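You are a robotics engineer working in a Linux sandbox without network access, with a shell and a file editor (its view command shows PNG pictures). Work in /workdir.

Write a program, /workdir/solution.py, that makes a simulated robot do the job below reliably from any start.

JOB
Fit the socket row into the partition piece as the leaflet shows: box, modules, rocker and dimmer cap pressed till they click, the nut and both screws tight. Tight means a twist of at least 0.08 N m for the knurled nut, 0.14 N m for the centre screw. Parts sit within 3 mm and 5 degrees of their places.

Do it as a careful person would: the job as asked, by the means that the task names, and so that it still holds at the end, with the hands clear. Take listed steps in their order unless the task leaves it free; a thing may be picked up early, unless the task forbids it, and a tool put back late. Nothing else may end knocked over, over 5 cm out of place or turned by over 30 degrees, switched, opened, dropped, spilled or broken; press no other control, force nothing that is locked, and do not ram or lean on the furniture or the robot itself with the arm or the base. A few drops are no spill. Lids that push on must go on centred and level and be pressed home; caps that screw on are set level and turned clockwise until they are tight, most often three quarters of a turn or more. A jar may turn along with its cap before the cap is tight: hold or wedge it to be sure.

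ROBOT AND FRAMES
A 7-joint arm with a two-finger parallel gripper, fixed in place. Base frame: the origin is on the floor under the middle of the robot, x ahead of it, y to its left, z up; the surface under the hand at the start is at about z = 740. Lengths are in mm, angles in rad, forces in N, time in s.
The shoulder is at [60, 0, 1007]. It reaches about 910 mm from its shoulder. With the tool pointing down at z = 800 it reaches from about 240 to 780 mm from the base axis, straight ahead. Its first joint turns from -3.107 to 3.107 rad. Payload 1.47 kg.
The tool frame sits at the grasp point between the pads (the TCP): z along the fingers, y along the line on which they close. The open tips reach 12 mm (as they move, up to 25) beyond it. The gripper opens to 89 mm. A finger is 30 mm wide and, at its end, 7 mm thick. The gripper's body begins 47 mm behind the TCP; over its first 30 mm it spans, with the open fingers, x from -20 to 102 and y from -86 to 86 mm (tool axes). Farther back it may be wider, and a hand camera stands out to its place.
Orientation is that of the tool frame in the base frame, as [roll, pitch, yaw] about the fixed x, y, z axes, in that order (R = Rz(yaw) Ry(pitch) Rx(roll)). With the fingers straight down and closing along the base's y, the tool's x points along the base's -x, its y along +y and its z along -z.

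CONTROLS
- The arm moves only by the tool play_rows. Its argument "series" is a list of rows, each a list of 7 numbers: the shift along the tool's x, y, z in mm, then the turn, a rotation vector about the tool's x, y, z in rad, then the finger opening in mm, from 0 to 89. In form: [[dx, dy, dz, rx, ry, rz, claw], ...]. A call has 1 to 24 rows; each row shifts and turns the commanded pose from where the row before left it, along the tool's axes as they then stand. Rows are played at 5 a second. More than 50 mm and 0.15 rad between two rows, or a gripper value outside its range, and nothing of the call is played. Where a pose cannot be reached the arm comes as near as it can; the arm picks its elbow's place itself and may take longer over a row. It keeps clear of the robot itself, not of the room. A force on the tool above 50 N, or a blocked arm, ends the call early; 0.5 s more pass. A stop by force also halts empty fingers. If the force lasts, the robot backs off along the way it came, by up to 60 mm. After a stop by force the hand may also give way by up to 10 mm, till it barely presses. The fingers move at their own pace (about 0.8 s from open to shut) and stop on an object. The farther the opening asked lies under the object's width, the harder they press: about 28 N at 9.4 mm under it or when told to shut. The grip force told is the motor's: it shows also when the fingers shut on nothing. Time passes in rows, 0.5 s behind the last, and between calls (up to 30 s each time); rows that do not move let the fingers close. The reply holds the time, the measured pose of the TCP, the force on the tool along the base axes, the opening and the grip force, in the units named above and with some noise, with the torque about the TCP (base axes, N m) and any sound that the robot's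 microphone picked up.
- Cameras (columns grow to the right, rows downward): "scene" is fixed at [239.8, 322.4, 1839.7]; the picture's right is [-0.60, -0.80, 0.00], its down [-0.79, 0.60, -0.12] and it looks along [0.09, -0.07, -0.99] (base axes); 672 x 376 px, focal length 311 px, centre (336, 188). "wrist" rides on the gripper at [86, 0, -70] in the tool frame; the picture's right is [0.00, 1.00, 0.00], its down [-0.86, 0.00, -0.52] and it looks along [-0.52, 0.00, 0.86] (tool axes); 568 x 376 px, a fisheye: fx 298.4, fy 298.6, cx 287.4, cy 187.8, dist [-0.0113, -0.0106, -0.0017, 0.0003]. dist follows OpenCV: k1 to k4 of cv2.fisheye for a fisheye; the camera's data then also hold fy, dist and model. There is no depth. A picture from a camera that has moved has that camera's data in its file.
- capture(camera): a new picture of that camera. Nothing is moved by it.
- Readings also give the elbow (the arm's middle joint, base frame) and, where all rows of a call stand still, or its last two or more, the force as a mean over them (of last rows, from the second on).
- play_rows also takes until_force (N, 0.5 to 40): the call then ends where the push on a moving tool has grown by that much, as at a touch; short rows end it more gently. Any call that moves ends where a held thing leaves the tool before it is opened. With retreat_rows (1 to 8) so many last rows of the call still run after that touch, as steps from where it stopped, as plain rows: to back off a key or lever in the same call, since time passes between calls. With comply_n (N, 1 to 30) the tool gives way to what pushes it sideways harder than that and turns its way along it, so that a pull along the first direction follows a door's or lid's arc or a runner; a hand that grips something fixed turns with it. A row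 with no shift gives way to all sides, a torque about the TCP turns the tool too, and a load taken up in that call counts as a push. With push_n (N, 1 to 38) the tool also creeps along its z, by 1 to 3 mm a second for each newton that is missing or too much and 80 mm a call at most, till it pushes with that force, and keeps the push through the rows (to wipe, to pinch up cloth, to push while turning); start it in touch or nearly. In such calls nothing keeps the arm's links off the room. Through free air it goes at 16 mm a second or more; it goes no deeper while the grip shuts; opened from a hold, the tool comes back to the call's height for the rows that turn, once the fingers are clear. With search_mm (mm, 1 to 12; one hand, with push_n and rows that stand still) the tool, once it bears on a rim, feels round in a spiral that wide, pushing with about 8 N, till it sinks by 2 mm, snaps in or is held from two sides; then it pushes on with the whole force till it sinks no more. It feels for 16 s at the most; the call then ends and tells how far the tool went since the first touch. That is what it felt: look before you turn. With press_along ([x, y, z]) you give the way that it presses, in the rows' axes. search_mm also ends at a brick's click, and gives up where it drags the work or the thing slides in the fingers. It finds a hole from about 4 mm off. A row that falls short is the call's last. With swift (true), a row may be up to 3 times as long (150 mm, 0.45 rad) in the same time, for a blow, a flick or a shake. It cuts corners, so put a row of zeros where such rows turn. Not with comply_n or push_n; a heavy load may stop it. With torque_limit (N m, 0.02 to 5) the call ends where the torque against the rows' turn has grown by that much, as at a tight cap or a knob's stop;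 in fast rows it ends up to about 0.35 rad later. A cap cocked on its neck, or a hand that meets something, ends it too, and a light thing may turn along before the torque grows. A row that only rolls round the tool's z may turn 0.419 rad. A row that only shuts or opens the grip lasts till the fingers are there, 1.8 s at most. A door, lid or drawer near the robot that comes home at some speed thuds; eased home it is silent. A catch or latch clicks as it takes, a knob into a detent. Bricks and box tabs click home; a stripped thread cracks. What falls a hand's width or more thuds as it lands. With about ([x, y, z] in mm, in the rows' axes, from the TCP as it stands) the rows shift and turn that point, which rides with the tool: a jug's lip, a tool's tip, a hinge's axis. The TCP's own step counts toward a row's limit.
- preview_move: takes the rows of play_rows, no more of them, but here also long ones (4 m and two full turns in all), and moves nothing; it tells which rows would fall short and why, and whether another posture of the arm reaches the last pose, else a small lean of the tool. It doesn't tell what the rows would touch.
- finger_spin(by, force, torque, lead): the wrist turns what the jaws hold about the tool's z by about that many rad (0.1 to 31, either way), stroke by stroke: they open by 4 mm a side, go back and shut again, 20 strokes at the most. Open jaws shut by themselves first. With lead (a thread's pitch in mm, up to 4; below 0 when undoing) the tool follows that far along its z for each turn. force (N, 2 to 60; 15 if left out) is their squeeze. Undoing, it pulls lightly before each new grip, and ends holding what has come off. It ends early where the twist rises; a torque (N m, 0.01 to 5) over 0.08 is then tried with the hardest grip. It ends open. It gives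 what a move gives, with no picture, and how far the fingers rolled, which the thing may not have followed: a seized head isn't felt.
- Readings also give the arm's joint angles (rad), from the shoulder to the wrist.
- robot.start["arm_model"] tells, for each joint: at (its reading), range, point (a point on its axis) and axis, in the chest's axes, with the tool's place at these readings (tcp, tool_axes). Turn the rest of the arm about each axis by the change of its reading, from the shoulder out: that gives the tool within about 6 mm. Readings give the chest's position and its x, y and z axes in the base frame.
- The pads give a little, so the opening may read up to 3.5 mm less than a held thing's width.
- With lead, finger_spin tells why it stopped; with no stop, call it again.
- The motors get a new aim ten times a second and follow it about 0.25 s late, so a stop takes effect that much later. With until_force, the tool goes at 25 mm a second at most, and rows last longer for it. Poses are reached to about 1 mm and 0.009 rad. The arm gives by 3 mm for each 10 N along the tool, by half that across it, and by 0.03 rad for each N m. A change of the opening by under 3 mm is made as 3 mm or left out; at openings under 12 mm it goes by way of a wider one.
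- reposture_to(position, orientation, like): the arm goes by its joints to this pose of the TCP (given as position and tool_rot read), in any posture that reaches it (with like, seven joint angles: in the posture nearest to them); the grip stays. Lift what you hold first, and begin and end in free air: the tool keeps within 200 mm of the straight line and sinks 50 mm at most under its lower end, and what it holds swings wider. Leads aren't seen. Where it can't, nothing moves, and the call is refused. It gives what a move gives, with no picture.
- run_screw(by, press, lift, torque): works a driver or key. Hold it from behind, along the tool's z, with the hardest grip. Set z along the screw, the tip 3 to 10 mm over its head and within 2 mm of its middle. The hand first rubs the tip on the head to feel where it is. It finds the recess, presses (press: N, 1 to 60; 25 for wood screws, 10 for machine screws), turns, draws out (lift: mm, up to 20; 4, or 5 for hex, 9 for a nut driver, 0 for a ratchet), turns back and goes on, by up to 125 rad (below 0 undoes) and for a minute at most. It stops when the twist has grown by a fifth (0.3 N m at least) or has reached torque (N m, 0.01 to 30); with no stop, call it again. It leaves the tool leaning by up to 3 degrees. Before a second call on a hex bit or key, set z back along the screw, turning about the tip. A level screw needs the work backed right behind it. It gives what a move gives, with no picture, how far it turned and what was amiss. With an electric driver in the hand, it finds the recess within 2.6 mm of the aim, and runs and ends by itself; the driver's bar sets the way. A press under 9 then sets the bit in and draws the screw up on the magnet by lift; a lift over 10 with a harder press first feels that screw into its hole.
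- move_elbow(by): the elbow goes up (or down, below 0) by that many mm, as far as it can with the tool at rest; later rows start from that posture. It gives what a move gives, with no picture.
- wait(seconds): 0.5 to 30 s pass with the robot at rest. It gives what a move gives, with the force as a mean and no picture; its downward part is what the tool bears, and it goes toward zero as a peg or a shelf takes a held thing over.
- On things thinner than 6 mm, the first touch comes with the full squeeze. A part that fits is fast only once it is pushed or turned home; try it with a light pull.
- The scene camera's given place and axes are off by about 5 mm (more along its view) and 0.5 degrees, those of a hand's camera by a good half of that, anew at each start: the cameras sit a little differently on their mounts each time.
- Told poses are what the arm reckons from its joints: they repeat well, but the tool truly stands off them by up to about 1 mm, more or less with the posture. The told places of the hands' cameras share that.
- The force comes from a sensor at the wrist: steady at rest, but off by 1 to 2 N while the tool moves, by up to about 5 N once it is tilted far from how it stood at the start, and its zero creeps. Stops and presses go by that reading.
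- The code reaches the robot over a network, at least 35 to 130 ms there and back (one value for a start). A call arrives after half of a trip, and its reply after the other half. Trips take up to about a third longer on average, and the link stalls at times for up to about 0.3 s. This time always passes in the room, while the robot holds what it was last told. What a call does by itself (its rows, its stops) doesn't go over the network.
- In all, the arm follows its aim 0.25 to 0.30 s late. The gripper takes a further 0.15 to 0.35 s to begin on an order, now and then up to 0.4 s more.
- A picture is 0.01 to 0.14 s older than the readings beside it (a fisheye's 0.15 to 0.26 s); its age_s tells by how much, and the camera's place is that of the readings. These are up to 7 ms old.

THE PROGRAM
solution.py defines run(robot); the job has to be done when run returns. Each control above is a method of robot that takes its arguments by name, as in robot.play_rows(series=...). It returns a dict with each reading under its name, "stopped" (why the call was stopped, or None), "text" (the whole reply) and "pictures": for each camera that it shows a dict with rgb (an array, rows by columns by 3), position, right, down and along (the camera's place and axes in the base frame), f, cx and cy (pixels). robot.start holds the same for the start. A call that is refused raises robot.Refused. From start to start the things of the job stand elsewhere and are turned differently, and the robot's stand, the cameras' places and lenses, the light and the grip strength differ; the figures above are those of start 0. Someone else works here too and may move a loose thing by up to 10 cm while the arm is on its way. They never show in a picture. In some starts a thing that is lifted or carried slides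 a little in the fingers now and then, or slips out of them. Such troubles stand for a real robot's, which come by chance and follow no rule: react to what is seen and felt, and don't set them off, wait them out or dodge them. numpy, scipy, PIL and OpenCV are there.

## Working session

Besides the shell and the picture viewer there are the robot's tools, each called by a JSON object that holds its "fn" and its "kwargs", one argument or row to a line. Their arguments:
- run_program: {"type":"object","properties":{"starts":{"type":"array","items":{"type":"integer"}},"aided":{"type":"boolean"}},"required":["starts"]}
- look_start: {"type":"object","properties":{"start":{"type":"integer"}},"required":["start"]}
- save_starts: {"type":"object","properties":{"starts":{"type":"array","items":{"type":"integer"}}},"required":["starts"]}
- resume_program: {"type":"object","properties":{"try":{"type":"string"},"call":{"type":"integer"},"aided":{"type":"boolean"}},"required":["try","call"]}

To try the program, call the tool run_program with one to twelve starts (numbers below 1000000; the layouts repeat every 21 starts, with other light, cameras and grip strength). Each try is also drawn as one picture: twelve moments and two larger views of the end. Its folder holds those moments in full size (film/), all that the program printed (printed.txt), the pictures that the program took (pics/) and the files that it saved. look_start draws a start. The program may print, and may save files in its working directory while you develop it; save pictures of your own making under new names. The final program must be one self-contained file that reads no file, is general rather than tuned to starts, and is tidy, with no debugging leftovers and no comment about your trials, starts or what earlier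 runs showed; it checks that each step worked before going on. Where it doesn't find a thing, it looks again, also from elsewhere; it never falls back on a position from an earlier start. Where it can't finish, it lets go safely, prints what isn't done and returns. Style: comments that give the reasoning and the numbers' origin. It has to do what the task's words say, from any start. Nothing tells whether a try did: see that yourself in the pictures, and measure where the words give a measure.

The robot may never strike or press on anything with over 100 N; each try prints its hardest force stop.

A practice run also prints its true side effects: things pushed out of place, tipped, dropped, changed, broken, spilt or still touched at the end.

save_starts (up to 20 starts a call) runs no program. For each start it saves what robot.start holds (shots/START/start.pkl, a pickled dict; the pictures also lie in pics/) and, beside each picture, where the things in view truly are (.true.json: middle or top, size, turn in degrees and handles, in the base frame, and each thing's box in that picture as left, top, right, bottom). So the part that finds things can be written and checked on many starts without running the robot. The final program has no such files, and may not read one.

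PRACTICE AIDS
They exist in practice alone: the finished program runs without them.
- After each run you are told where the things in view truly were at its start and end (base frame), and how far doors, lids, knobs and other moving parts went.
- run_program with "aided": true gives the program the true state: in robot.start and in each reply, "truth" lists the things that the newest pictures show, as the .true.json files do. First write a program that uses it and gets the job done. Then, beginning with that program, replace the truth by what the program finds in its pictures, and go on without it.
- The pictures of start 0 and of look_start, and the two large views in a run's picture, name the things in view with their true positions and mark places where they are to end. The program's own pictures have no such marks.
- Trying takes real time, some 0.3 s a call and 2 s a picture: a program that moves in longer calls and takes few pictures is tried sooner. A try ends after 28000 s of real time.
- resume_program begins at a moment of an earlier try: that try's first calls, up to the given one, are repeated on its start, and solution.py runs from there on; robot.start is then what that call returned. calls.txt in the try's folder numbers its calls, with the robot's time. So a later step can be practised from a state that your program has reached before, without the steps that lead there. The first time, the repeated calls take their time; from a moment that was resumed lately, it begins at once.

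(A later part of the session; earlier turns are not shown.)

```bash
cd /workdir && cat src/a_arm.py src/e_bench.py
```

```text
import heapq
from contextlib import suppress
from copy import copy
from functools import lru_cache
from itertools import islice, product

import cv2
import numpy as np
from scipy.fft import fft2, ifft2
from scipy.optimize import minimize
from scipy.spatial.transform import Rotation

UP = np.array([0., 0., 1.])
DEG = np.pi / 180


class Trouble(Exception):
    """A step did not work; whoever catches it tries again or gives up."""


class Refusal(Trouble):
    """The robot did not take a call."""


# ---------------------------------------------------------------- poses (4 x 4 matrices, mm)

def pose(p=(0, 0, 0), turn=(0, 0, 0)):
    T = np.eye(4)
    T[:3, :3] = cv2.Rodrigues(np.asarray(turn, float))[0]
    T[:3, 3] = p
    return T


def flat(x, y, z, yaw=0.):
    return pose((x, y, z), (0, 0, yaw))


def inv(T):
    out = np.eye(4)
    out[:3, :3] = T[:3, :3].T
    out[:3, 3] = -T[:3, :3].T @ T[:3, 3]
    return out


def apply(T, points):
    return np.asarray(points, float) @ T[:3, :3].T + T[:3, 3]


def turn_of(T):
    return Rotation.from_matrix(T[:3, :3]).as_rotvec()


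def yaw_of(T):
    return np.arctan2(T[1, 0], T[0, 0])


def lean_of(T):
    """Angle between a pose's z and the vertical, up or down."""
    return np.arccos(min(1., abs(T[2, 2])))


def upright(T):
    return T[2, 2] > np.cos(15 * DEG)


def raised(T, dz):
    return pose((0, 0, dz)) @ T


def wrap(angle, period=2 * np.pi):
    return (angle + period / 2) % period - period / 2


def norm(v):
    return float(np.linalg.norm(v))


def between(A, B, share):
    T = A @ pose(turn=turn_of(inv(A) @ B) * share)
    T[:3, 3] = A[:3, 3] + (B[:3, 3] - A[:3, 3]) * share
    return T


# A level pose times DOWN is the tool pointing down, its camera on the pose's +x side.
DOWN = pose(turn=(np.pi, 0, 0))


def tip(opening):
    """How far the fingertips reach beyond the TCP: they swing on links of 55 mm, which
    stand straight at an opening of 19 mm (measured by touching the bench)."""
    return 25.3 - 55 + np.sqrt(55 ** 2 - (opening / 2 - 9.5) ** 2)


# ---------------------------------------------------------------- the arm

class Chain:
    """The arm's kinematics, from the model that the robot tells at the start."""

    def __init__(self, start):
        model = start["arm_model"]
        chest = np.eye(4)
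        chest[:3, :3] = np.array(start["chest axes"]).T
        chest[:3, 3] = start["chest position"]
        self.at, self.range = np.array(model["at"]), np.array(model["range"])
        self.points = apply(chest, model["point"])
        self.axes = np.array(model["axis"]) @ chest[:3, :3].T
        self.axes /= np.linalg.norm(self.axes, axis=1)[:, None]
        self.tool = chest @ pose(model["tcp"], Rotation.from_matrix(np.array(model["tool_axes"]).T).as_rotvec())
        self.shoulder = self.points[0]

    def forward(self, q):
        """The tool's pose, and a point on each joint's axis and that axis."""
        R, t, points, axes = np.eye(3), np.zeros(3), [], []
        for point, axis, angle in zip(self.points, self.axes, q - self.at):
            points.append(R @ point + t)
            axes.append(R @ axis)
            R = R @ cv2.Rodrigues(axis * angle)[0]
            t = points[-1] - R @ point
        T = np.eye(4)
        T[:3, :3], T[:3, 3] = R, t
        return T @ self.tool, np.array(points), np.array(axes)

    def polar(self, T):
        x, y = T[:2, 3] - self.shoulder[:2]
        return np.hypot(x, y), np.arctan2(y, x)

    def solve(self, T, near=None):
        """Joints for a pose with the elbow on top (third joint at 0), or None. Margins are
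        kept to the joints' ends and to the stretched arm, where it would follow badly, and the
        elbow is kept from swinging far back, where the camera's mast stands."""
        bearing = self.polar(T)[1]
        heading = np.arctan2(T[0, 1], -T[1, 1])
        q = np.array([bearing, 0.3, 0, 1.6, 0, 1.2, wrap(bearing - heading)] if near is None else near, float)
        q[2] = 0
        free = [0, 1, 3, 4, 5, 6]
        for _ in range(30):
            now, points, axes = self.forward(q)
            error = np.r_[(T[:3, 3] - now[:3, 3]) / 300, now[:3, :3] @ turn_of(inv(now) @ T)]
            if np.abs(error).max() < 1e-3:
                q[6] = wrap(q[6])
                inside = np.all((q > self.range[:, 0] + 0.12) & (q < self.range[:, 1] - 0.12))
                return q if inside and q[3] > 0.72 and q[1] > -0.75 else None
            J = np.c_[np.cross(axes, now[:3, 3] - points) / 300, axes].T[:, free]
            step = J.T @ np.linalg.solve(J @ J.T + 1e-3 * np.eye(6), error)
            q[free] += step * min(1, 0.5 / np.abs(step).max())
        return None


class Arm:
    """Turns poses into rows. Rows count from the commanded pose, so that one is tracked."""

    def __init__(self, robot):
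        self.robot, self.chain = robot, Chain(robot.start)
        self.reply, self.heard = robot.start, ""
        self.slipped = False
        self.aim, self.opening = self.pose, 89.

    @property
    def pose(self):
        return pose(self.reply["position"], Rotation.from_euler("xyz", self.reply["tool_rot"]).as_rotvec())

    @property
    def joints(self):
        return np.array(self.reply["joint angles"])

    @property
    def width(self):
        return self.reply["width"]

    @property
    def force(self):
        return np.array(self.reply["contact_force"])

    @property
    def twist(self):
        return self.reply["moment"][2]

    @property
    def snapped(self):
        """A push fit is heard to snap as it takes and to pop if it is pulled out again."""
        return self.heard.rfind("snap") > self.heard.rfind("pop")

    def call(self, control, **arguments):
        try:
            self.reply = getattr(self.robot, control)(**arguments)
        except self.robot.Refused as refusal:
            raise Refusal(f"{control} was refused: {refusal}")
        self.heard += "".join(line for line in self.reply["text"].splitlines() if line.startswith("heard"))
        trace(self, control, arguments)
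        # Fingers that press while they stand apart give way, which is told as a slip too.
        if "left the tool" in (self.reply["stopped"] or "") and self.opening == 0:
            self.slipped = True
            raise Trouble("a thing slipped out of the fingers")
        return self.reply["stopped"]

    def resync(self):
        """After a stop the commanded pose is where the tool got to. Its turn is kept unless
        that changed, since the readings' turn is coarser than the tracked one."""
        turned = norm(turn_of(inv(self.aim) @ self.pose)) > 0.03
        self.aim = self.pose if turned else pose(self.reply["position"], turn_of(self.aim))

    def play(self, poses, still=0, **options):
        """Go through the poses, then stand for some rows. Gives the reason of a stop, if any."""
        poses = list(poses)
        poses += [poses[-1] if poses else self.aim] * still
        for first in range(0, len(poses), 24):
            rows = []
            for T in poses[first:first + 24]:
                # The robot takes a row to 0.1 mm and 0.001 rad, so the aim is tracked that way too.
                step = inv(self.aim) @ T
                shift, turn = step[:3, 3].round(1), turn_of(step).round(3)
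                rows.append([float(v) for v in (*shift, *turn, self.opening)])
                self.aim = self.aim @ pose(shift, turn)
            stopped = self.call("play_rows", series=rows, **options)
            astray = norm(self.aim[:3, 3] - self.reply["position"]) > 4.5
            if stopped or (astray and norm(self.force) < 3):
                self.resync()
            if "out of reach" in self.reply["text"] and astray:
                raise Trouble("the arm fell short of a pose")
            if stopped:
                return stopped
        return None

    def line(self, T, step=40., still=0, **options):
        move = inv(self.aim) @ T
        count = int(max(1, np.ceil(norm(move[:3, 3]) / step), np.ceil(norm(turn_of(move)) / 0.13)))
        return self.play([between(self.aim, T, (i + 1) / count) for i in range(count)], still, **options)

    def lift(self, by, step=40., **options):
        return self.line(raised(self.aim, by), step, **options)

    def shift(self, by, step=40., **options):
        return self.line(pose(by) @ self.aim, step, **options)

    def bearing_down(self, force):
        """The options that keep a downward push through a call."""
        return {"push_n": force, "press_along": [float(v) for v in -self.aim[2, :3]]}

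    def press(self, rest):
        """Push straight down, in steps, till a push fit snaps. They take up to 45 N, and at 50 N
        the robot stops by itself. The arm would push the tool outward by half as much, so the
        aim is drawn inward and follows the sideways force. rest is the force told in free air."""
        bearing = self.chain.polar(self.aim)[1]
        inward = -0.13 * np.array([np.cos(bearing), np.sin(bearing)])
        for _ in range(20):
            *aside, push = self.force - rest
            if push > 45.5 or self.snapped:
                break
            depth = min(5, (47 - push) / 2)
            if self.shift((*(inward * depth * (push > 3) + 0.12 * np.array(aside)), -depth), step=3, still=1):
                break
        # Some push is left on, since a pull of 5 N may undo the fit.
        push = (self.force - rest)[2]
        if push > 8:
            self.shift((self.reply["position"] - self.aim[:3, 3]) * (1 - 6 / push), step=3, still=1)

    def grip(self, opening):
        self.opening = float(np.clip(opening, 0, 89))
        return self.play([], still=3)

    def swing(self, T, joints):
        """Go to a pose by the joints, which also brings the elbow back on top."""
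        self.call("reposture_to", position=[float(v) for v in T[:3, 3]], like=[float(v) for v in joints],
                  orientation=[float(v) for v in Rotation.from_matrix(T[:3, :3]).as_euler("xyz")])
        self.aim = T
        if self.reply["stopped"]:
            self.resync()
            raise Trouble("the arm was stopped on its way")


# ---------------------------------------------------------------- the bench

SCREWS = ("first screw", "second screw")
PARTS = ("box", "frame", "dimmer module", "data module", "power module", "switch module",
         "socket cover", "data cover", "dimmer cover", "rocker", "cap", "nut")
SURE = 0.35       # in close pictures a lost part's true pose has a merit of 0.2 to 0.7, a false one under 0.2
# A camera that looks straight down, the top of its picture toward a level pose's +x.
LOOKING_DOWN = flat(0, 0, 0, -np.pi / 2) @ DOWN


def kind_of(name):
    return "screw" if name in SCREWS else name


def shape_of(name):
    return SHAPES[kind_of(name)]


class Bench:
    """Knows where the things are, and moves and looks without hitting them."""

    def __init__(self, robot):
        self.robot, self.arm = robot, Arm(robot)
        self.chain = self.arm.chain
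        self.mount = np.eye(4)
        self.camera = inv(self.arm.pose) @ View(robot.start["pictures"]["wrist"]).told
        self.level = 740.                    # the task's figure, until the partition is touched
        self.at = {}                         # name: pose, of all that is known and not in the hand
        self.last = {}                       # where things were last that have to be looked for
        self.fitted, self.outline = set(), None
        self.held, self.in_hand = None, None  # the name of what is in the hand, and its pose from the tool
        self.grip, self.gripped = None, 0.   # how it was taken, and the opening then

    def solids(self, *but):
        found = [T @ shape_of(name).solids for name, T in self.at.items() if name not in but]
        return np.concatenate(found) if found else np.zeros((0, 4, 4))

    def stands(self, T):
        """Whether a pose is level on the bench."""
        return T[2, 2] > np.cos(2 * DEG) and T[2, 3] < self.level + 3

    def carried(self, T):
        return T @ self.in_hand @ shape_of(self.held).solids if self.held else np.zeros((0, 4, 4))

    def links(self, q):
        """The forearm and the wrist, which are about 100 mm thick."""
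        _, points, _ = self.chain.forward(q)
        return np.array([beam(points[3], points[4], 50), beam(points[4], points[6], 45)])

    def room(self, q, solids):
        """How far the arm, the hand and its load are from everything at these joints."""
        T = self.chain.forward(q)[0]
        moving = np.concatenate([T @ hand(self.arm.width), self.carried(T), self.links(q)])
        return min(clearance(moving, solids), lowest(moving) - self.level)

    def aloft(self, q):
        """Joints for the tool pulled in and up, over everything, with the same bearing and roll."""
        bearing = self.chain.polar(self.chain.forward(q)[0])[1]
        x, y = self.chain.shoulder[:2] + 400 * np.array([np.cos(bearing), np.sin(bearing)])
        high = self.chain.solve(flat(x, y, self.level + 380 + 130 * (self.held == "driver"), bearing) @ DOWN)
        return np.r_[high[:6], q[6]]

    def ways(self, goal):
        """The ways by the joints that leave room enough: the direct one, then ever higher ones."""
        start, solids = self.arm.joints, self.solids()
        wanted = min(25, 0.8 * self.room(start, solids), 0.8 * self.room(goal, solids))
        higher = ([self.chain.solve(raised(self.chain.forward(q)[0], rise), q) for q in (start, goal)] for rise in (40, 80, 160))
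        for stops in ([], *higher, [self.aloft(goal)], [self.aloft(start)]):
            way = [start, *(q for q in stops if q is not None), goal]
            if all(self.room(a + (b - a) * share, solids) >= wanted for a, b in zip(way, way[1:])
                   for share in np.linspace(0, 1, 3 + int(np.abs(b - a).max() / 0.1))):
                yield way[1:-1]

    def carry(self, way):
        """The robot's own moves are so fast that a part which slips is thrown. Rows of 25 mm
        follow the same way at 125 mm a second, so that it just drops."""
        poses = [self.arm.aim]
        for a, b in zip(way, way[1:]):
            for share in np.linspace(0, 1, 2 + int(np.abs(b - a).max() / 0.005))[1:]:
                T = self.chain.forward(a + (b - a) * share)[0]
                step = inv(poses[-1]) @ T
                if norm(step[:3, 3]) > 22 or norm(turn_of(step)) > 0.12 or share == 1:
                    poses.append(T)
        for first in range(1, len(poses), 6):
            if self.arm.play(poses[first:first + 6]):
                raise Trouble("the arm was stopped on its way")
            # Rows let the elbow drift to the side, where the way has not been checked for it.
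            if abs(self.arm.joints[2]) > 0.6:
                self.arm.call("move_elbow", by=100)

    def travel(self, T):
        """Go to a pose in free air."""
        arm, goal = self.arm, self.chain.solve(T)
        if goal is None:
            raise Trouble("a pose is out of reach")
        for skip in (0, 0, 1, 3):
            stops = next(islice(self.ways(goal), skip, None), [self.aloft(arm.joints), self.aloft(goal)])
            with suppress(Refusal):
                if self.held:
                    self.carry([arm.joints, *stops, goal])
                else:
                    for q in stops:
                        arm.swing(self.chain.forward(q)[0], q)
                return arm.swing(T, goal)
            # From an odd posture the joints may find no way; rows bring the tool upright first.
            arm.lift(40)
            arm.line(self.chain.forward(self.aloft(arm.joints))[0], step=25)
        raise Trouble("the arm finds no way")

    def snap(self):
        """A wrist picture. It may be 0.26 s old and the arm 0.3 s late, so stand first. The
        camera is placed from the tool, against which its own told place wanders by a mm."""
        self.arm.play([], still=1)
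        reply = self.robot.capture(camera="wrist")
        view = View(reply["pictures"]["wrist"], self.arm.pose, self.arm.width, self.camera).mounted(self.mount)
        keep(view, self.held, reply.get("truth"))
        return view

    def look(self, point, height, heading=0.):
        """A picture of a point from that far above, or None. Where the arm cannot bring the
        camera straight over it, the camera leans."""
        frame, solids = flat(*point[:2], self.level, self.chain.polar(pose(point))[1] + heading), self.solids()
        for lean in np.array([0, 10, -10, 20, -20, 30, -30, 40, -40]) * DEG:
            T = frame @ pose((-height * np.tan(lean), 0, height), (0, -lean, 0)) @ LOOKING_DOWN @ inv(self.camera)
            q = self.chain.solve(T)
            if q is not None and self.room(q, solids) > 20:
                with suppress(Trouble):
                    self.travel(T)
                    view = self.snap()
                    return view.meter(self.at["partition"]) if "partition" in self.at else view
        return None

    def look_at(self, points, height):
        return [view for view in (self.look(point, height) for point in points) if view]

    def look_over(self, frame, xs, ys, height):
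        """Pictures of a grid of points, taken to and fro."""
        return self.look_at(apply(frame, [(x, y, 0) for row, y in enumerate(ys) for x in xs[::(-1) ** row]]), height)

    def blockers(self, view, *but):
        return np.concatenate([self.solids(*but), self.carried(view.tool)])

    def shows(self, view, name):
        """Whether enough of a thing is in sight to measure it; a screw has to show whole."""
        points = np.vstack(ScrewFit.PARTS) if name in SCREWS else shape_of(name).edges[:, :3]
        return view.sees(apply(self.at[name], points), self.solids(name)).mean() > (0.95 if name in SCREWS else 0.4)

    def refit(self, name, view, spread=LYING, reach=8.):
        """Correct a thing's place from a picture. False if it is not where it was."""
        shape, blockers = shape_of(name), self.blockers(view, name)
        fit = ScrewFit(self.at[name], view) if name in SCREWS else Fit(shape, self.at[name], [view], spread, reach, blockers)
        if fit.good():
            self.at[name] = fit.pose if name in SCREWS else squared(shape, fit, [view], blockers)
        return fit.good()

    def calibrate(self):
        """The told camera pose is off by some mm. Pictures of the partition from four rolls of
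        the wrist show by how much, but for the height, which a light touch gives."""
        arm, views, centre = self.arm, [], self.at["partition"]
        bearing = self.chain.polar(centre)[1]
        for roll in (-130, -45, 45, 130):
            self.travel(flat(*centre[:2, 3], self.level + 195, bearing + roll * DEG) @ DOWN)
            views.append(self.snap().mounted(np.eye(4)).meter(centre))
        # Each picture alone puts it off to another side, by up to 15 mm; their mean is about right.
        shape, spread = SHAPES["partition"], np.array([15, 15, 5, 0.003, 0.003, 0.1])
        guesses = [centre @ pose((x, y, 0)) for x, y in product((-15, 0, 15), repeat=2)]
        seen = [max((Fit(shape, guess, [view], spread * (1, 1, 1, 3, 3, 1), 10.) for guess in guesses),
                    key=lambda fit: fit.strength).pose for view in views]
        centre = flat(*np.mean(seen, 0)[:2, 3], self.level, yaw_of(centre))
        shift = np.mean([(centre - T)[:3, 3] @ view.told[:3, :3] for view, T in zip(views, seen)], 0)
        fit = Fit(shape, centre, views, spread, 8., mount=(pose(shift), MOUNT))
        over = flat(*fit.pose[:2, 3], self.level + BOARD + tip(20), yaw_of(fit.pose)) @ flat(0, -55, 0, np.pi / 2) @ DOWN
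        self.travel(raised(over, 60))
        arm.grip(20)
        arm.line(raised(over, 12), until_force=3)
        if not arm.line(raised(over, -12), step=1.5, until_force=3):
            raise Trouble("the partition was not felt where it was seen")
        self.level = arm.pose[2, 3] - tip(20) - BOARD
        arm.lift(60)
        arm.grip(89)
        spread[2] = 0.05
        fit = Fit(shape, flat(*fit.pose[:2, 3], self.level, yaw_of(fit.pose)), views, spread, 6., mount=(fit.mount, MOUNT))
        if not fit.good(0.7):
            raise Trouble("the partition does not fit its pictures")
        self.mount, self.at["partition"] = fit.mount, flat(*fit.pose[:2, 3], self.level, yaw_of(fit.pose))
        say("mount", self.mount[:3, 3], turn_of(self.mount) / DEG, self.level, fit.share, turn_of(fit.pose) / DEG)
        return views

    def find_partition(self):
        """From 560 mm up the fisheye takes in all that the arm can reach in one direction."""
        self.arm.lift(max(0, self.level + 380 - self.arm.pose[2, 3]))
        for bearing in np.array([0, 40, -40, 80, -80]) * DEG:
            frame = flat(*self.chain.shoulder[:2], self.level, bearing) @ pose((480, 0, 0))
            view = self.look(frame[:3, 3], 560)
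            if view:
                survey = Survey([view], frame, (400, 620), 3.)
                view.meter(next(survey.matches(SHAPES["partition"]))[1])
                T = survey.find("partition", least=0.4)
                if T is not None:
                    # Its x runs to the right as the leaflet is read, from the robot's side.
                    away = (T[:3, 3] - self.chain.shoulder) @ T[:3, 1] > 0
                    self.at["partition"] = flat(*T[:2, 3], self.level, yaw_of(T) + np.pi * (not away))
                    return
        raise Trouble("the partition is not found")

    def spot(self, name, survey, least=0.1):
        """Search a survey for a thing, with all that is known left out of it. Gives whether it is there."""
        self.at.pop(name, None)
        survey.cover(self.solids())
        if name not in SCREWS:
            T = survey.find(name, self.solids(), least)
            if T is not None:
                self.at[name] = T
            return T is not None
        # From afar a screw is a speck. A close look shows whether it is one, and how it lies.
        near = (T for T in survey.brass_spots() if self.chain.polar(T)[0] < 860)
        for T, _ in zip(near, range(4)):
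            for heading in (0, 50 * DEG, -50 * DEG):
                view = self.look(T[:3, 3], 215, heading)
                if view and view.sees(raised(T, 3)[None, :3, 3], self.solids())[0]:
                    fit = ScrewFit(T, view)
                    if fit.good():
                        self.at[name] = fit.pose
                        return True
                    break
        return False

    def spot_driver(self, survey):
        """Search a survey for the driver as it stands in its block. If it is not there, both stay as they were known."""
        known = {name: self.at.pop(name) for name in ("driver", "tool block") if name in self.at}
        found = self.spot("tool block", survey)
        self.at.update({"driver": self.at["tool block"]} if found else known)
        return found

    def survey_bench(self, shift=0., height=400.):
        """Twelve pictures cover the bench as far as the arm reaches; from 400 mm up the fingers
        stay over the leaflet and the driver."""
        return self.look_over(self.at["partition"] @ pose((shift, shift, 0)), (-380, -140, 100, 320), (-150, 20, 190), height)

    @property
    def whole(self):
        """The middle and the half sizes of the bench, as far as it is searched."""
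        return self.at["partition"] @ pose((-20, 50, 0)), (500, 330)

    def explore(self):
        """Find the tall things first, so that the camera can then be calibrated lower down."""
        self.find_partition()
        views = []
        for shift, height in ((0, 400), (-50, 440), (50, 440)):
            views += self.survey_bench(shift, height)
            behind = Survey(views, self.at["partition"] @ pose((0, 230, 0)), (450, 150))
            if self.spot("leaflet", behind) and self.spot_driver(Survey(views, *self.whole)):
                break
        else:
            raise Trouble("the leaflet or the driver is not found")
        views += self.calibrate()
        survey = Survey([view.mounted(self.mount) for view in views], *self.whole)
        self.spot_driver(survey)
        for name in PARTS:
            self.spot(name, survey)
        for name in ("hand driver", "strip"):
            self.spot(name, survey, 0.3)
        for name in SCREWS:
            self.spot(name, survey)
        for name in (*PARTS, *SCREWS):
            if name not in self.at:
                # It may be hidden by another part, and is looked for again when its turn comes.
                with suppress(Trouble):
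                    self.find_again(name)
        self.outline = cv2.convexHull(np.float32([T[:2, 3] for T in self.at.values()]))
        for name, T in self.at.items(): R = inv(self.at['partition']) @ T; say('at', name, R[:3, 3], round(yaw_of(R) / DEG))

    def lose(self, name):
        self.last[name] = self.at.pop(name)

    def account_for(self, name):
        """Find what has been lost sight of, so that nothing unknown lies in the way."""
        for other in set(self.last) - {name}:
            with suppress(Trouble):
                self.find_again(other)
        if name not in self.at:
            self.find_again(name)

    def check_round(self, name, view):
        """Correct a thing's place from a picture, and see whether the parts round it still lie
        as they did; someone may have moved one. Gives whether all is as known."""
        for other in set(PARTS) & set(self.at) - self.fitted - {name}:
            T, shape = self.at[other], shape_of(other)
            blockers = self.solids(other)
            if norm((T - self.at[name])[:2, 3]) < 200 and view.sees(apply(T, shape.edges[:, :3]), blockers).mean() > 0.8:
                fit = Fit(shape, T, [view], LYING, 4., blockers)
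                if fit.count >= 20 and not fit.good(0.3):
                    say('moved?', other, fit.share)
                    self.lose(other)
        if not self.refit(name, view):
            self.lose(name)
        return not self.last

    def on_bench(self, T, margin=10.):
        """What lies between the things that were found at first is bench."""
        return self.outline is None or cv2.pointPolygonTest(self.outline, tuple(T[:2, 3]), True) > -margin

    def sightings(self, name, views, frame, half):
        """Look for a lost part in these pictures, then closely at the likeliest places. Gives the merit and pose found at each."""
        shape = shape_of(name)
        search = Search(shape, self.level, [(shape_of(other), T) for other, T in self.at.items()],
                        self.solids(*set(self.at) - self.fitted - {"partition"}))
        for place in islice((T for T in search.places(views, frame, half) if self.on_bench(T, 110)), 4):
            # Pictures from three sides give the height.
            self.at[name], middle = place, shape.middle(place)
            sides = middle + 65 * np.array([(1, 0, 0), (-0.5, 0.87, 0), (-0.5, -0.87, 0)])
            close = self.look_at(sides, middle[2] - self.level + 230)
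            del self.at[name]
            fit = search.best(close + views, place)
            say('close', middle, 'merit %.2f' % fit.merit, 'share %.2f' % fit.share, shape.middle(fit.pose), 'tilt %.0f' % (np.arccos(fit.pose[2, 2]) / DEG))
            # Of a true pose over 0.85 of the edges are met, of a false one in clutter under 0.77.
            merit = fit.merit + fit.share - 0.85
            yield merit, self.settled(name, fit.pose, close or views)
            if merit > SURE:
                return

    def settled(self, name, T, views):
        """A part that is about upright on the bench stands on it; the smaller it is, the less exactly its
        tilt shows. The nut is alike from both sides."""
        shape = shape_of(name)
        if name == "nut" and T[2, 2] < 0:
            T = T @ pose((0, 0, shape.height), (np.pi, 0, 0))
        middle, tilt = shape.middle(T), max(6 * DEG, 5.5 / shape.length)
        if T[2, 2] > np.cos(tilt) and middle[2] < self.level + shape.height / 2 + 2.5 and name != "driver":
            return Fit(shape, flat(*middle[:2], self.level, yaw_of(T)), views, LYING, 3., self.solids()).pose
        return raised(T, max(0, self.level - lowest(T @ shape.solids)))

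    def areas(self, last):
        """Pictures, middle and half sizes of ever wider searches, each with the merit that ends the search."""
        if last is not None:
            frame = flat(*last[:2, 3], self.level, yaw_of(self.at["partition"]))
            yield self.look_over(frame, (-70, 70), (-70, 70), 330) + self.look_over(frame, [0], [0], 330), frame, (240, 240), 0.22
        yield self.survey_bench(30, 400), *self.whole, 0.15
        yield self.survey_bench(-40, 330), *self.whole, 0.1

    def find_again(self, name):
        """Look round where a thing was last, then over the whole bench, from new places each time."""
        self.arm.grip(89)
        found, last = [(0, None)], self.last.pop(name, None)
        # If the driver still stands somewhere, lower looks would knock it over.
        if name == "driver" and self.spot_driver(Survey(self.survey_bench(), *self.whole)):
            return
        for views, frame, half, enough in self.areas(last):
            if name in SCREWS:
                if self.spot(name, Survey(views, frame, half)):
                    return
            elif views:
                found += self.sightings(name, views, frame, half)
                merit, T = max(found, key=lambda sighting: sighting[0])
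                if merit > enough:
                    self.at[name] = T
                    return
        raise Trouble(f"the {name} is not found")
```

```bash
cd /workdir && cat src/g_take.py src/d_screw.py src/d_survey.py
```

```text
# ---------------------------------------------------------------- taking and putting

class Hand(Planner):

    def take(self, name):
        """Pick a part up. Gives whether it can be fitted from this grip."""
        arm, failed = self.arm, []
        if self.held:
            self.set_down()
        for _ in range(12):
            self.account_for(name)
            plan = self.plan_grip(name, failed)
            if plan is None:
                self.rake(name)
                continue
            grip, opening = plan
            say('grip', name, 'heading', yaw_of(grip.tool) / DEG, 'lean', lean_of(self.at[name] @ grip.tool) / DEG, 'opening', opening, 'tool', grip.tool[:3, 3], grip.width, grip.fits, 'cost', grip.cost)
            hover = raised(self.at[name] @ grip.backed(NEAR), HOVER - NEAR)
            planned = self.at[name] @ grip.tool
            arm.grip(89)
            self.travel(hover)
            view = self.snap()
            if not self.shows(view, name):
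                view = self.look(self.at[name][:3, 3], 215) or view
                self.travel(hover)
            if not self.check_round(name, view):
                continue
            T, way = self.at[name] @ grip.tool, self.way_out(name, grip)
            if not way or norm((T - planned)[:2, 3]) > 4 or norm(turn_of(inv(T) @ planned)) > 0.06 + 0.1 * (name in SCREWS):
                continue
            if not self.grasp(name, grip, opening):
                failed.append(grip.tool)
                arm.line(self.at[name] @ grip.backed(NEAR), step=15)
                arm.line(hover)
                if not self.stands(self.at[name]):
                    self.lose(name)
                continue
            if len(way) > 2 and arm.play(way, until_force=12):
                raise Trouble(f"the {name} is caught")
            arm.lift(max(35, T[2, 3] + HOVER - arm.aim[2, 3]), step=25)
            if norm(turn_of(inv(arm.aim) @ T)) > 0.2:
                arm.line(pose(arm.aim[:3, 3], turn_of(T)))
            return self.still_held(self.snap()) and grip.fits
        raise Trouble(f"the {name} could not be picked up")

    def grasp(self, name, grip, opening):
        """Come at a part and shut the fingers. Gives whether they hold it."""
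        arm, at, T = self.arm, self.at[name], self.at[name] @ grip.tool
        arm.grip(opening)
        arm.line(raised(at @ grip.backed(NEAR), HOVER - NEAR - 15))
        # Fingers that are to end on the bench beside a screw feel for it, which also tells its height.
        feel = name in SCREWS
        if grip.out is UP or not arm.line(at @ grip.backed(NEAR), step=6, until_force=6):
            arm.line(raised(T, 4 * feel), step=6, until_force=6)
        if feel and arm.pose[2, 3] < T[2, 3] + 5.5:
            arm.line(raised(T, -1.8), step=2, still=1)
            T = raised(T, np.clip(arm.pose[2, 3] - T[2, 3], -2, 2))
        if arm.pose[2, 3] > T[2, 3] + (1.5 if grip.out is UP else 3):
            return False
        arm.grip(0)
        # The pads give, so the opening reads up to 3.5 mm less than the width.
        if not max(0.5, grip.width - 4.5) < arm.width < grip.span + 2.5:
            say('bad width', arm.width)
            arm.grip(opening)
            return False
        # The pads centre and square the part; along them it stays as it lay.
        off = inv(arm.pose) @ T
        self.in_hand = pose(off[:3, 3] * (1, 0, 1), turn_of(off) * (0, 1, 0)) @ inv(grip.tool) @ flat(0, 0, 0, grip.skew)
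        self.held, self.grip, self.gripped = name, grip, arm.width
        if name == "driver" and self.stands(at):
            # The block is loose, so the driver goes back to where it has just stood.
            stood = arm.pose @ self.in_hand
            self.at["tool block"] = flat(*stood[:2, 3], self.level, yaw_of(stood))
        del self.at[name]
        return True

    def rake(self, name):
        arm, (T, push) = self.arm, self.plan_rake(name)
        say('rake', name, push, lean_of(T) / DEG)
        back = pose((0, 0, -110))
        self.travel(T @ back)
        arm.grip(0)
        landed = arm.line(T @ pose((0, 0, -20)), step=5, until_force=4) or arm.line(T, step=2, until_force=3)
        if arm.aim[2, 3] - T[2, 3] < shape_of(name).height + 2:
            # On top of the part the fingers keep a light push, so that they ride over what stands out.
            arm.shift(push, step=2, until_force=10, **(arm.bearing_down(5) if landed else {}))
            arm.resync()
            self.at[name] = pose((arm.aim - T)[:3, 3] * (1, 1, 0)) @ self.at[name]
        arm.line(arm.aim @ back, step=15)
        self.lose(name)

    def still_held(self, view):
        """Measure how the part sits in the fingers."""
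        if self.empty():
            raise Trouble(f"the {self.held} slipped out of the fingers")
        if self.held in SCREWS:
            return True

        def fitted(guess, spread, reach):
            return Fit(HELD[self.held], guess, [view], spread, reach, self.solids(), about=view.tool @ pose((0, 0, 18)))

        def better(others, margin):
            other = max(others, key=lambda other: other.strength, default=fit)
            return other if other.strength > fit.strength + margin else fit

        fit = fitted(view.tool @ self.in_hand, GRIPPED, 4.)
        # In the picture a sag looks much like a shift along the pads, so it is always weighed against one.
        fit = better([fitted(view.tool @ pose((0, 0, sag)) @ self.in_hand, SAGGED, 4.) for sag in (1.5, 4, 6.5)], 0.02)
        if not fit.good(0.85):
            # It may have slid up or down, or have been pushed along the pads just before they shut.
            # What lies behind it has edges too, so another pose has to be clearly better.
            shifts = [(0, 0, slid) for slid in (-5, 2, 6, 10, 14)] + [(along, 0, 0) for along in range(-16, 17, 4)]
            fit = better([fitted(view.tool @ pose(shift) @ self.in_hand, SLID, 6.) for shift in shifts], 0.1)
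        if self.held in ("box", "frame"):
            # They may have been caught by their next crosspiece, which only their ends tell.
            shifted = [fit.pose @ pose((x, 0, 0)) for x in (-PITCH, PITCH)]
            fit = better([fitted(T, GRIPPED, 4.) for T in shifted if abs((inv(T) @ view.tool)[0, 3]) < 1.5 * PITCH], 0.04)
        if fit.good(0.5):
            self.in_hand = inv(view.tool) @ fit.pose
            say('in hand', self.in_hand[:3, 3], turn_of(self.in_hand @ DOWN) / DEG)
        # A part that hangs far from how it was to be gripped is no longer fitted from this grip.
        off = self.in_hand @ self.grip.tool
        return fit.good(0.5) and abs(off[0, 3]) < 9 and lean_of(off) < (20 if self.held == "driver" else 8) * DEG

    def empty(self):
        """A screw that was gripped askew may turn in the fingers and get thinner."""
        return self.arm.slipped or self.arm.width < (3 if self.held in SCREWS else max(0.5, self.gripped - 12))

    def recover(self):
        """After a trouble: get clear, and get the hand free without dropping anything."""
        arm = self.arm
        arm.resync()
        if self.held and self.empty():
            arm.grip(0)
            # The part may still hang by some narrower bit of it.
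            if arm.width > 1:
                self.lower_to_rest()
            name = self.held
            self.let_go()
            self.lose(name)
        elif not self.held and arm.opening == 0 and arm.width > 1:
            arm.grip(arm.width + 10)
        arm.slipped = False
        arm.lift(np.clip(self.level + 200 - arm.pose[2, 3], 0, 80), step=15)
        if self.held:
            self.set_down()

    def lower_to_rest(self):
        self.arm.lift(self.level + tip(0) - self.arm.pose[2, 3], step=5, until_force=3)

    def give_up(self):
        """What could not be put on a free spot is let go where it first rests."""
        if self.held:
            with suppress(Trouble):
                self.lower_to_rest()
                self.let_go()
                self.arm.lift(HOVER)

    def let_go(self, margin=5.):
        self.at[self.held], self.held = self.arm.pose @ self.in_hand, None
        self.arm.grip(max(self.arm.width + 3 + 2 * margin, 16))

    def set_down(self):
        """Put the held part on a free spot. If it lands too high, something may lie there; if it
        does so on a second spot too, it hangs otherwise than was thought."""
        name, arm = self.held, self.arm
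        if name == "driver":
            return self.put_driver_back()
        spot = self.free_spot()
        if spot is None:
            raise Trouble(f"there is no free place for the {name}")
        even = self.touch_down(spot)
        other = None if even else self.free_spot(spot)
        if other is not None:
            arm.lift(HOVER)
            spot, even = other, self.touch_down(other)
        self.let_go(5 if self.grip.out is UP else 8)
        self.withdraw(spot)
        self.at[name] = flat(*self.at[name][:2, 3], self.level, yaw_of(self.at[name]))
        if not (even and self.stands(spot)):
            self.lose(name)

    def touch_down(self, spot):
        """Lower the held part onto a spot. Gives whether it lands at the right height."""
        arm = self.arm
        self.travel(raised(spot @ inv(self.in_hand), HOVER))
        self.still_held(self.snap())
        T = spot @ inv(self.in_hand)
        if not arm.line(raised(T, 12), step=5, until_force=4):
            arm.line(raised(T, -4), step=2, until_force=3)
        say('set down', arm.pose[2, 3] - T[2, 3], 'roll', np.arccos(spot[2, 2]) / DEG, 'lean', lean_of(T) / DEG)
        return arm.pose[2, 3] < T[2, 3] + 6

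    def withdraw(self, at):
        """Take the open hand from a part that has been put down so."""
        self.arm.shift(NEAR * at[:3, :3] @ self.grip.out, step=20 if self.grip.out is UP else 8)
        self.arm.lift(HOVER - NEAR)

    def put_driver_back(self):
        """Turned as it stood, if the arm reaches that from this grip."""
        arm, solids = self.arm, self.solids()
        homes = [self.at["tool block"] @ flat(0, 0, 0, turn * DEG) for turn in (0, 180, 90, -90, 45, -45, 135, -135)]
        home = next((home for home in homes if self.elbow_room(home @ inv(self.in_hand), solids)
                     and self.play_left(home @ inv(self.in_hand), 60, 42, solids) > 0), homes[0])
        self.travel(raised(home @ inv(self.in_hand), HOVER))
        self.still_held(self.snap())
        T = home @ inv(self.in_hand)
        for aside in [(0, 0)] + [(r * np.cos(a), r * np.sin(a)) for r in (3, 6) for a in np.arange(2 * r) * np.pi / r]:
            aim = pose((*aside, 0)) @ T
            arm.line(raised(aim, 72), until_force=4)
            arm.line(raised(aim, -3), step=4, until_force=4)
            say('driver down', arm.pose[2, 3] - T[2, 3], arm.force)
            # The block's top is 64 mm up. Under that the tip is in the hole and only rubs on its wall.
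            if 10 <= arm.pose[2, 3] - T[2, 3] < 61:
                arm.line(raised(aim, -3), step=4, until_force=10)
                say('driver on', arm.pose[2, 3] - T[2, 3], arm.force)
            if arm.pose[2, 3] - T[2, 3] < 10:
                self.let_go(8)
                self.at["driver"] = home
                self.withdraw(home)
                return
            arm.line(raised(aim, 72), step=10)
        raise Trouble("the driver does not go into its block")

    def fetch(self, name):
        """Get a part into the hand the way it is fitted, by way of a free spot if need be. One
        that lies upside down takes two moves to be righted."""
        for _ in range(6):
            if self.take(name):
                return
            self.set_down()
        raise Trouble(f"the {name} cannot be gripped the way it is fitted")


def brassness(rgb):
    """Brass gives back far less blue than the wood does, in light and shade alike."""
    return np.log((rgb[..., 0] + rgb[..., 1] + 12) / (2 * rgb[..., 2] + 12))


class ScrewFit:
    """A screw is too small and shiny for edges, so its outline is laid over its colour."""

    PARTS = [apply(SCREW_TIP, np.vstack([circle(width, z)[:, :3] for width, z in rings]))
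             for rings in (((3.2, 0), (4.5, 0.8), (4.5, SHANK)), ((HEAD, SHANK), (HEAD, 14), (6.3, SCREW)))]

    def __init__(self, guess, view):
        self.view, self.pose, self.share = view, guess, 0.
        middle = apply(guess, (-4, 0, 3))
        if not view.sees(middle[None])[0]:
            return
        self.scale = view.data["f"] / norm(middle - view.eye)
        self.half = int(14 * self.scale) + 3
        self.centre = np.round(view.project(middle))
        window = brassness(cv2.getRectSubPix(view.rgb, (2 * self.half + 1,) * 2, tuple(self.centre)))
        window = np.maximum(window - np.median(window), 0)
        self.contrast = np.sort(window.ravel())[-int(35 * self.scale ** 2):].mean()
        self.seen = np.clip(window / (0.6 * self.contrast + 1e-3), 0, 1)
        # The search starts on the colour's centre of mass, in every heading.
        weight = self.seen ** 3 + 1e-9
        pixel = np.array([(weight * index).sum() for index in np.indices(weight.shape)[::-1]]) / weight.sum()
        middle = view.ground(self.centre + pixel - self.half, middle[2])

        def place(x):
            return flat(middle[0] + x[0], middle[1] + x[1], guess[2, 3], x[2] / 8) @ pose((3, 0, 0))

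        def mismatch(x):
            return -self.overlap(place(x))

        starts = [np.array([0, 0, 8 * yaw * DEG]) for yaw in range(0, 360, 15)]
        start = min(starts, key=mismatch)
        found = [minimize(mismatch, x, method="Nelder-Mead",
                          options=dict(initial_simplex=np.vstack([x, x + np.eye(3)]), xatol=0.03, fatol=1e-3))
                 for x in (start, start + (0, 0, 8 * np.pi))]
        best = min(found, key=lambda result: result.fun)
        self.pose, self.share = place(best.x), -best.fun
        say('   screw fit', self.pose[:3, 3], yaw_of(self.pose) / DEG, [round(-r.fun, 3) for r in found], self.contrast)

    def overlap(self, T):
        size = 2 * self.half + 1
        canvas = np.zeros((4 * size, 4 * size), np.uint8)
        for part in self.PARTS:
            corners = (self.view.project(apply(T, part)) - self.centre + self.half + 0.375) * 64
            cv2.fillConvexPoly(canvas, cv2.convexHull(corners.astype(np.int32)), 255, shift=4)
        drawn = cv2.GaussianBlur(cv2.resize(canvas, (size, size), interpolation=cv2.INTER_AREA) / 255, (0, 0), 0.8)
        return 2 * (drawn * self.seen).sum() / ((drawn ** 2).sum() + (self.seen ** 2).sum() + 1e-6)

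    def good(self):
        return self.share > 0.75 and self.contrast > 0.2


# ---------------------------------------------------------------- finding things

def tone(rgb, wood):
    """A colour against the bench's: log of red / green, of blue / green, and of green. That
    takes out the camera's colour cast and exposure."""
    red, green, blue = np.moveaxis(np.log((rgb + 10) / (wood + 10)), -1, 0)
    return np.stack([red - green, blue - green, green], -1)


class Survey:
    """Pictures from above, laid over each other on a grid round a level pose. An edge falls on
    the same cell in all of them only when the grid is set at its height."""

    def __init__(self, views, frame, half, cell=1.5):
        self.views, self.frame, self.cell = views, frame, cell
        x, y = (np.arange(-size, size, cell) for size in half)
        self.corner, self.grid = np.array([x[0], y[0]]), np.stack([*np.meshgrid(x, y), np.zeros((len(y), len(x)))], -1)
        self.cover(())

    def cover(self, solids, outlines=()):
        """Leave out of the pictures what is known already: solids whole, and of things that may
        bear the one sought, which are given as shape and pose, the edges."""
        self.clear, self.spectra = [view.clear(solids) for view in self.views], {}
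        for view in self.views:
            view.explain(outlines)

    def place(self, row, column, yaw=0.):
        return self.frame @ flat(*(self.corner + self.cell * np.array([column, row])), 0, yaw)

    def layers(self, height):
        """Each picture's pixels on the grid, with a weight that falls off with distance and slant."""
        points = apply(self.frame, self.grid + height * UP)
        for view, clear in zip(self.views, self.clear):
            pixels = view.project(points)
            steep = (view.eye[2] - points[..., 2]) / np.linalg.norm(points - view.eye, axis=-1)
            yield view, pixels, (view.sample(pixels, clear) > 0.9) * np.maximum(steep - 0.5, 0) ** 2

    def spectrum(self, height):
        """Edges as complex numbers with twice their angle, so that dark-light and light-dark
        count alike. They saturate from a step of 5 grey levels a cell, above the wood's grain."""
        if height not in self.spectra:
            total, weights = 0, 0.01
            for view, pixels, weight in self.layers(height):
                image = view.sample(pixels)
                slope = cv2.Sobel(image, -1, 1, 0, scale=1 / 8) + 1j * cv2.Sobel(image, -1, 0, 1, scale=1 / 8)
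                edge = (slope ** 2).mean(2)
                total, weights = total + weight * view.sample(pixels, view.new) * edge / (np.abs(edge) + 25), weights + weight
            self.spectra[height] = fft2((total / weights).astype(np.complex64))
        return self.spectra[height]

    def matches(self, shape, rest=np.eye(4), count=8, rises=(0,)):
        """The poses where the most of a shape's edges are met, as it rests so on the grid or is
        raised from there. Each height costs a layer, so several rises get coarser layers."""
        edges = apply_edges(rest, shape.edges)
        edges = edges[shape.showing(rest, 5e3 * UP) & (np.abs(edges[:, 5]) < 0.8)]
        step = 3 if len(rises) == 1 else 10
        heights = np.round(edges[:, 2] / step) * step
        levels, counts = np.unique(heights, return_counts=True)
        levels = levels[np.argsort(-counts, kind="stable")[:6]]
        spectra = np.array([[self.spectrum(level + rise) for level in levels] for rise in rises])
        size, (layer, sample) = self.grid.shape[:2], np.nonzero(levels[:, None] == heights)
        best, best_yaw = np.full((len(rises), *size), -1.), np.zeros((len(rises), *size))
        first, last = shape.turn if rest[2, 2] > 0.999 else (0, 359)
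        for yaw in np.arange(first * DEG, last * DEG + 1e-3, 2 * self.cell / np.linalg.norm(edges[sample, :2], axis=1).max()):
            turned = apply_edges(flat(0, 0, 0, yaw), edges[sample])
            columns, rows = np.round(turned[:, :2] / self.cell).astype(int).T
            pattern = np.zeros(spectra.shape[1:], np.complex64)
            np.add.at(pattern, (layer, rows % size[0], columns % size[1]), -np.exp(2j * np.arctan2(turned[:, 4], turned[:, 3])))
            score = ifft2((spectra * fft2(pattern).conj()).sum(1)).real / len(sample)
            best, best_yaw = np.maximum(best, score), np.where(score > best, yaw, best_yaw)
        for _ in range(count):
            index, row, column = peak = np.unravel_index(best.argmax(), best.shape)
            yield best[peak], raised(self.place(row, column, best_yaw[peak]) @ rest, rises[index])
            near = int(max(12, shape.width / 3 * (len(rises) > 1)) / self.cell)
            best[:, max(0, row - near):row + near + 1, max(0, column - near):column + near + 1] = -1

    def tone_at(self, points):
        """The colour at some points; the median over the pictures sets glare aside."""
        tones = []
        for view, clear in zip(self.views, self.clear):
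            pixels = view.project(points)[None]
            shown = view.sample(pixels, clear)[0] > 0.9
            if shown.mean() > 0.6 and norm((points.mean(0) - view.eye)[:2]) < 1.1 * (view.eye[2] - points[0, 2]):
                tones.append(np.median(tone(view.sample(pixels)[0, shown], view.wood), 0))
        return np.median(tones, 0) if tones else np.full(3, 9.)

    def off_colour(self, shape, T):
        """Glare and shade change the brightness most, and strong colours more than pale ones."""
        return norm((self.tone_at(apply(T, shape.face)) - shape.tone) * (1, 1, 0.25)) / (0.3 + norm(shape.tone[:2]))

    def nearest(self, T):
        return sorted(self.views, key=lambda view: norm((view.eye - T[:3, 3]) * (1, 1, 0.5)))[:4]

    def find(self, name, blockers=(), least=0.1):
        """Where a thing stands on the bench, or None. Edges propose places and the colour picks among them."""
        shape = SHAPES[name]
        merit, T = max(((score - self.off_colour(shape, T), T) for score, T in self.matches(shape)), key=lambda pair: pair[0])
        fit = Fit(shape, T, self.nearest(T), LYING, 4 * shape.slack + 1, blockers)
        say('find', name, 'merit %.2f' % merit, 'share %.2f' % fit.share, fit.count)
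        return squared(shape, fit, self.nearest(T), blockers) if merit > least and fit.good(0.45) else None

    def tumbled_matches(self, shape, step):
        """Scores and poses for rolls so many degrees apart and at all heights, the likeliest
        first. A long part cannot rise much at one end; a square one's other leans repeat these."""
        pitches = (0,) if shape.round else (0, -22, 22) if shape.length == shape.width else range(-18, 19, 6)
        found = []
        for roll, pitch in product(np.arange(0, 181, step), pitches):
            rest = pose(turn=(0, pitch * DEG, 0)) @ pose(turn=(roll * DEG, 0, 0))
            rest = raised(rest, -lowest(rest @ shape.solids))
            found += [(score - 0.5 * self.off_colour(shape, T), T) for score, T in self.matches(shape, rest, 10, range(0, 90, 10))]
        return sorted(found, key=lambda pair: -pair[0])

    def brass_spots(self, height=3):
        """Places of brassy spots as small as a screw, the plainest first."""
        total, weights = 0, 1e-4
        for view, pixels, weight in self.layers(height):
            total, weights = total + weight * (brassness(view.sample(pixels)) - brassness(view.wood)), weights + weight
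        spot = cv2.GaussianBlur((total / weights).astype(np.float32), (0, 0), 2 / self.cell)
        spot -= cv2.morphologyEx(spot, cv2.MORPH_OPEN, np.ones((int(16 / self.cell),) * 2))
        while spot.max() > 0.15:
            row, column = np.unravel_index(spot.argmax(), spot.shape)
            say('brass spot', spot.max(), self.corner + self.cell * np.array([column, row]))
            yield self.place(row, column)
            cv2.circle(spot, (int(column), int(row)), int(12 / self.cell), 0, -1)


class Search:
    """Looks for a part that may have landed on any side and on anything. known holds the shape
    and pose of what may bear it; of those, the fixed solids cannot have given way."""

    def __init__(self, shape, level, known, fixed):
        self.shape, self.level, self.known = shape.tumbled, level, known
        self.solids = np.concatenate([T @ other.solids for other, T in known])
        # Thin pins may stick through a part's hole.
        self.fixed = fixed[np.median(np.linalg.norm(fixed[:, :3, :3], axis=1), axis=1) > 5.5]

    def survey(self, views, frame, half, cell):
        """The leaflet's drawings are left out, since they show the parts too."""
        survey = Survey(views, frame, half, cell)
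        survey.cover([solid for other, T in self.known if other is SHAPES["leaflet"] for solid in T @ other.solids], self.known)
        return survey

    def matches(self, survey, step):
        return (T for _, T in survey.tumbled_matches(self.shape, step) if clearance(T @ self.shape.solids, self.fixed) > -12)

    def places(self, views, frame, half):
        """The poses of the best matches, one for each place. From afar the place is surer than the lean."""
        found = []
        for T in self.matches(self.survey(views, frame, half, np.clip(self.shape.length / 25, 1.5, 3.5)), 30):
            if all(norm((self.shape.middle(T) - self.shape.middle(other))[:2]) > 30 for other in found):
                found.append(T)
                yield T

    def best(self, views, place):
        """The best fit near a place."""
        length = self.shape.length
        frame = flat(*self.shape.middle(place)[:2], self.level)
        survey = self.survey(views, frame, (min(0.9 * length, 0.5 * length + 45) + 20,) * 2, np.clip(length / 35, 0.8, 3.5))
        guesses = [place, *islice(self.matches(survey, 15), 20)]
        fits = sorted((self.judged(survey, T, 7.) for T in guesses), key=lambda fit: -fit.merit)
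        return max((self.polished(survey, fit.pose) for fit in fits[:3]), key=lambda fit: fit.merit)

    def judged(self, survey, guess, reach):
        fit = Fit(self.shape, guess, survey.nearest(guess), TUMBLED, reach, self.fixed)
        own = fit.pose @ self.shape.solids
        floats = min(clearance(own, self.solids), lowest(own) - self.level)
        sunk = -min(clearance(own, self.fixed), lowest(own) - self.level)
        # Grain and stray edges give a strength of 0.2 anywhere; more samples above that tell more.
        evidence = (fit.strength - 0.2) * np.sqrt(fit.count / (2 * self.shape.samples))
        fit.merit = evidence - 0.2 * survey.off_colour(self.shape, fit.pose) - 0.02 * max(floats - 1, sunk - 1, 0)
        return fit

    def polished(self, survey, guess):
        """Close parallel edges catch a fit, so it is shaken: tipped, raised and turned over."""
        fit, height = self.judged(survey, guess, 5.), self.shape.height
        shakes = [pose(turn=sign * 0.12 * axis) for sign in (-1, 1) for axis in np.eye(3)[:2]] + [pose(5 * UP), pose(-5 * UP)]
        for _ in range(3):
            before, middle = fit.merit, pose(self.shape.middle(fit.pose))
            guesses = [middle @ shake @ inv(middle) @ fit.pose for shake in shakes]
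            guesses += [fit.pose @ pose((0, 0, height), (np.pi, 0, 0)), fit.pose @ flat(0, 0, 0, np.pi / 2)]
            fit = max([fit] + [self.judged(survey, guess, 4.) for guess in guesses], key=lambda fit: fit.merit)
            if fit.merit < before + 0.01:
                break
        return fit


def squared(shape, fit, views, blockers):
    """Of a module's or cover's fit and that of it turned by a quarter, the pose of the better."""
    if shape.length == shape.width > 50 and shape.turn[1] == 180 and upright(fit.pose):
        other = Fit(shape, fit.pose @ flat(0, 0, 0, np.pi / 2), views, LYING / 100, 2., blockers)
        say('   squared', fit.strength, other.strength)
        fit = other if other.strength > fit.strength + 0.003 else fit
    return fit.pose
```

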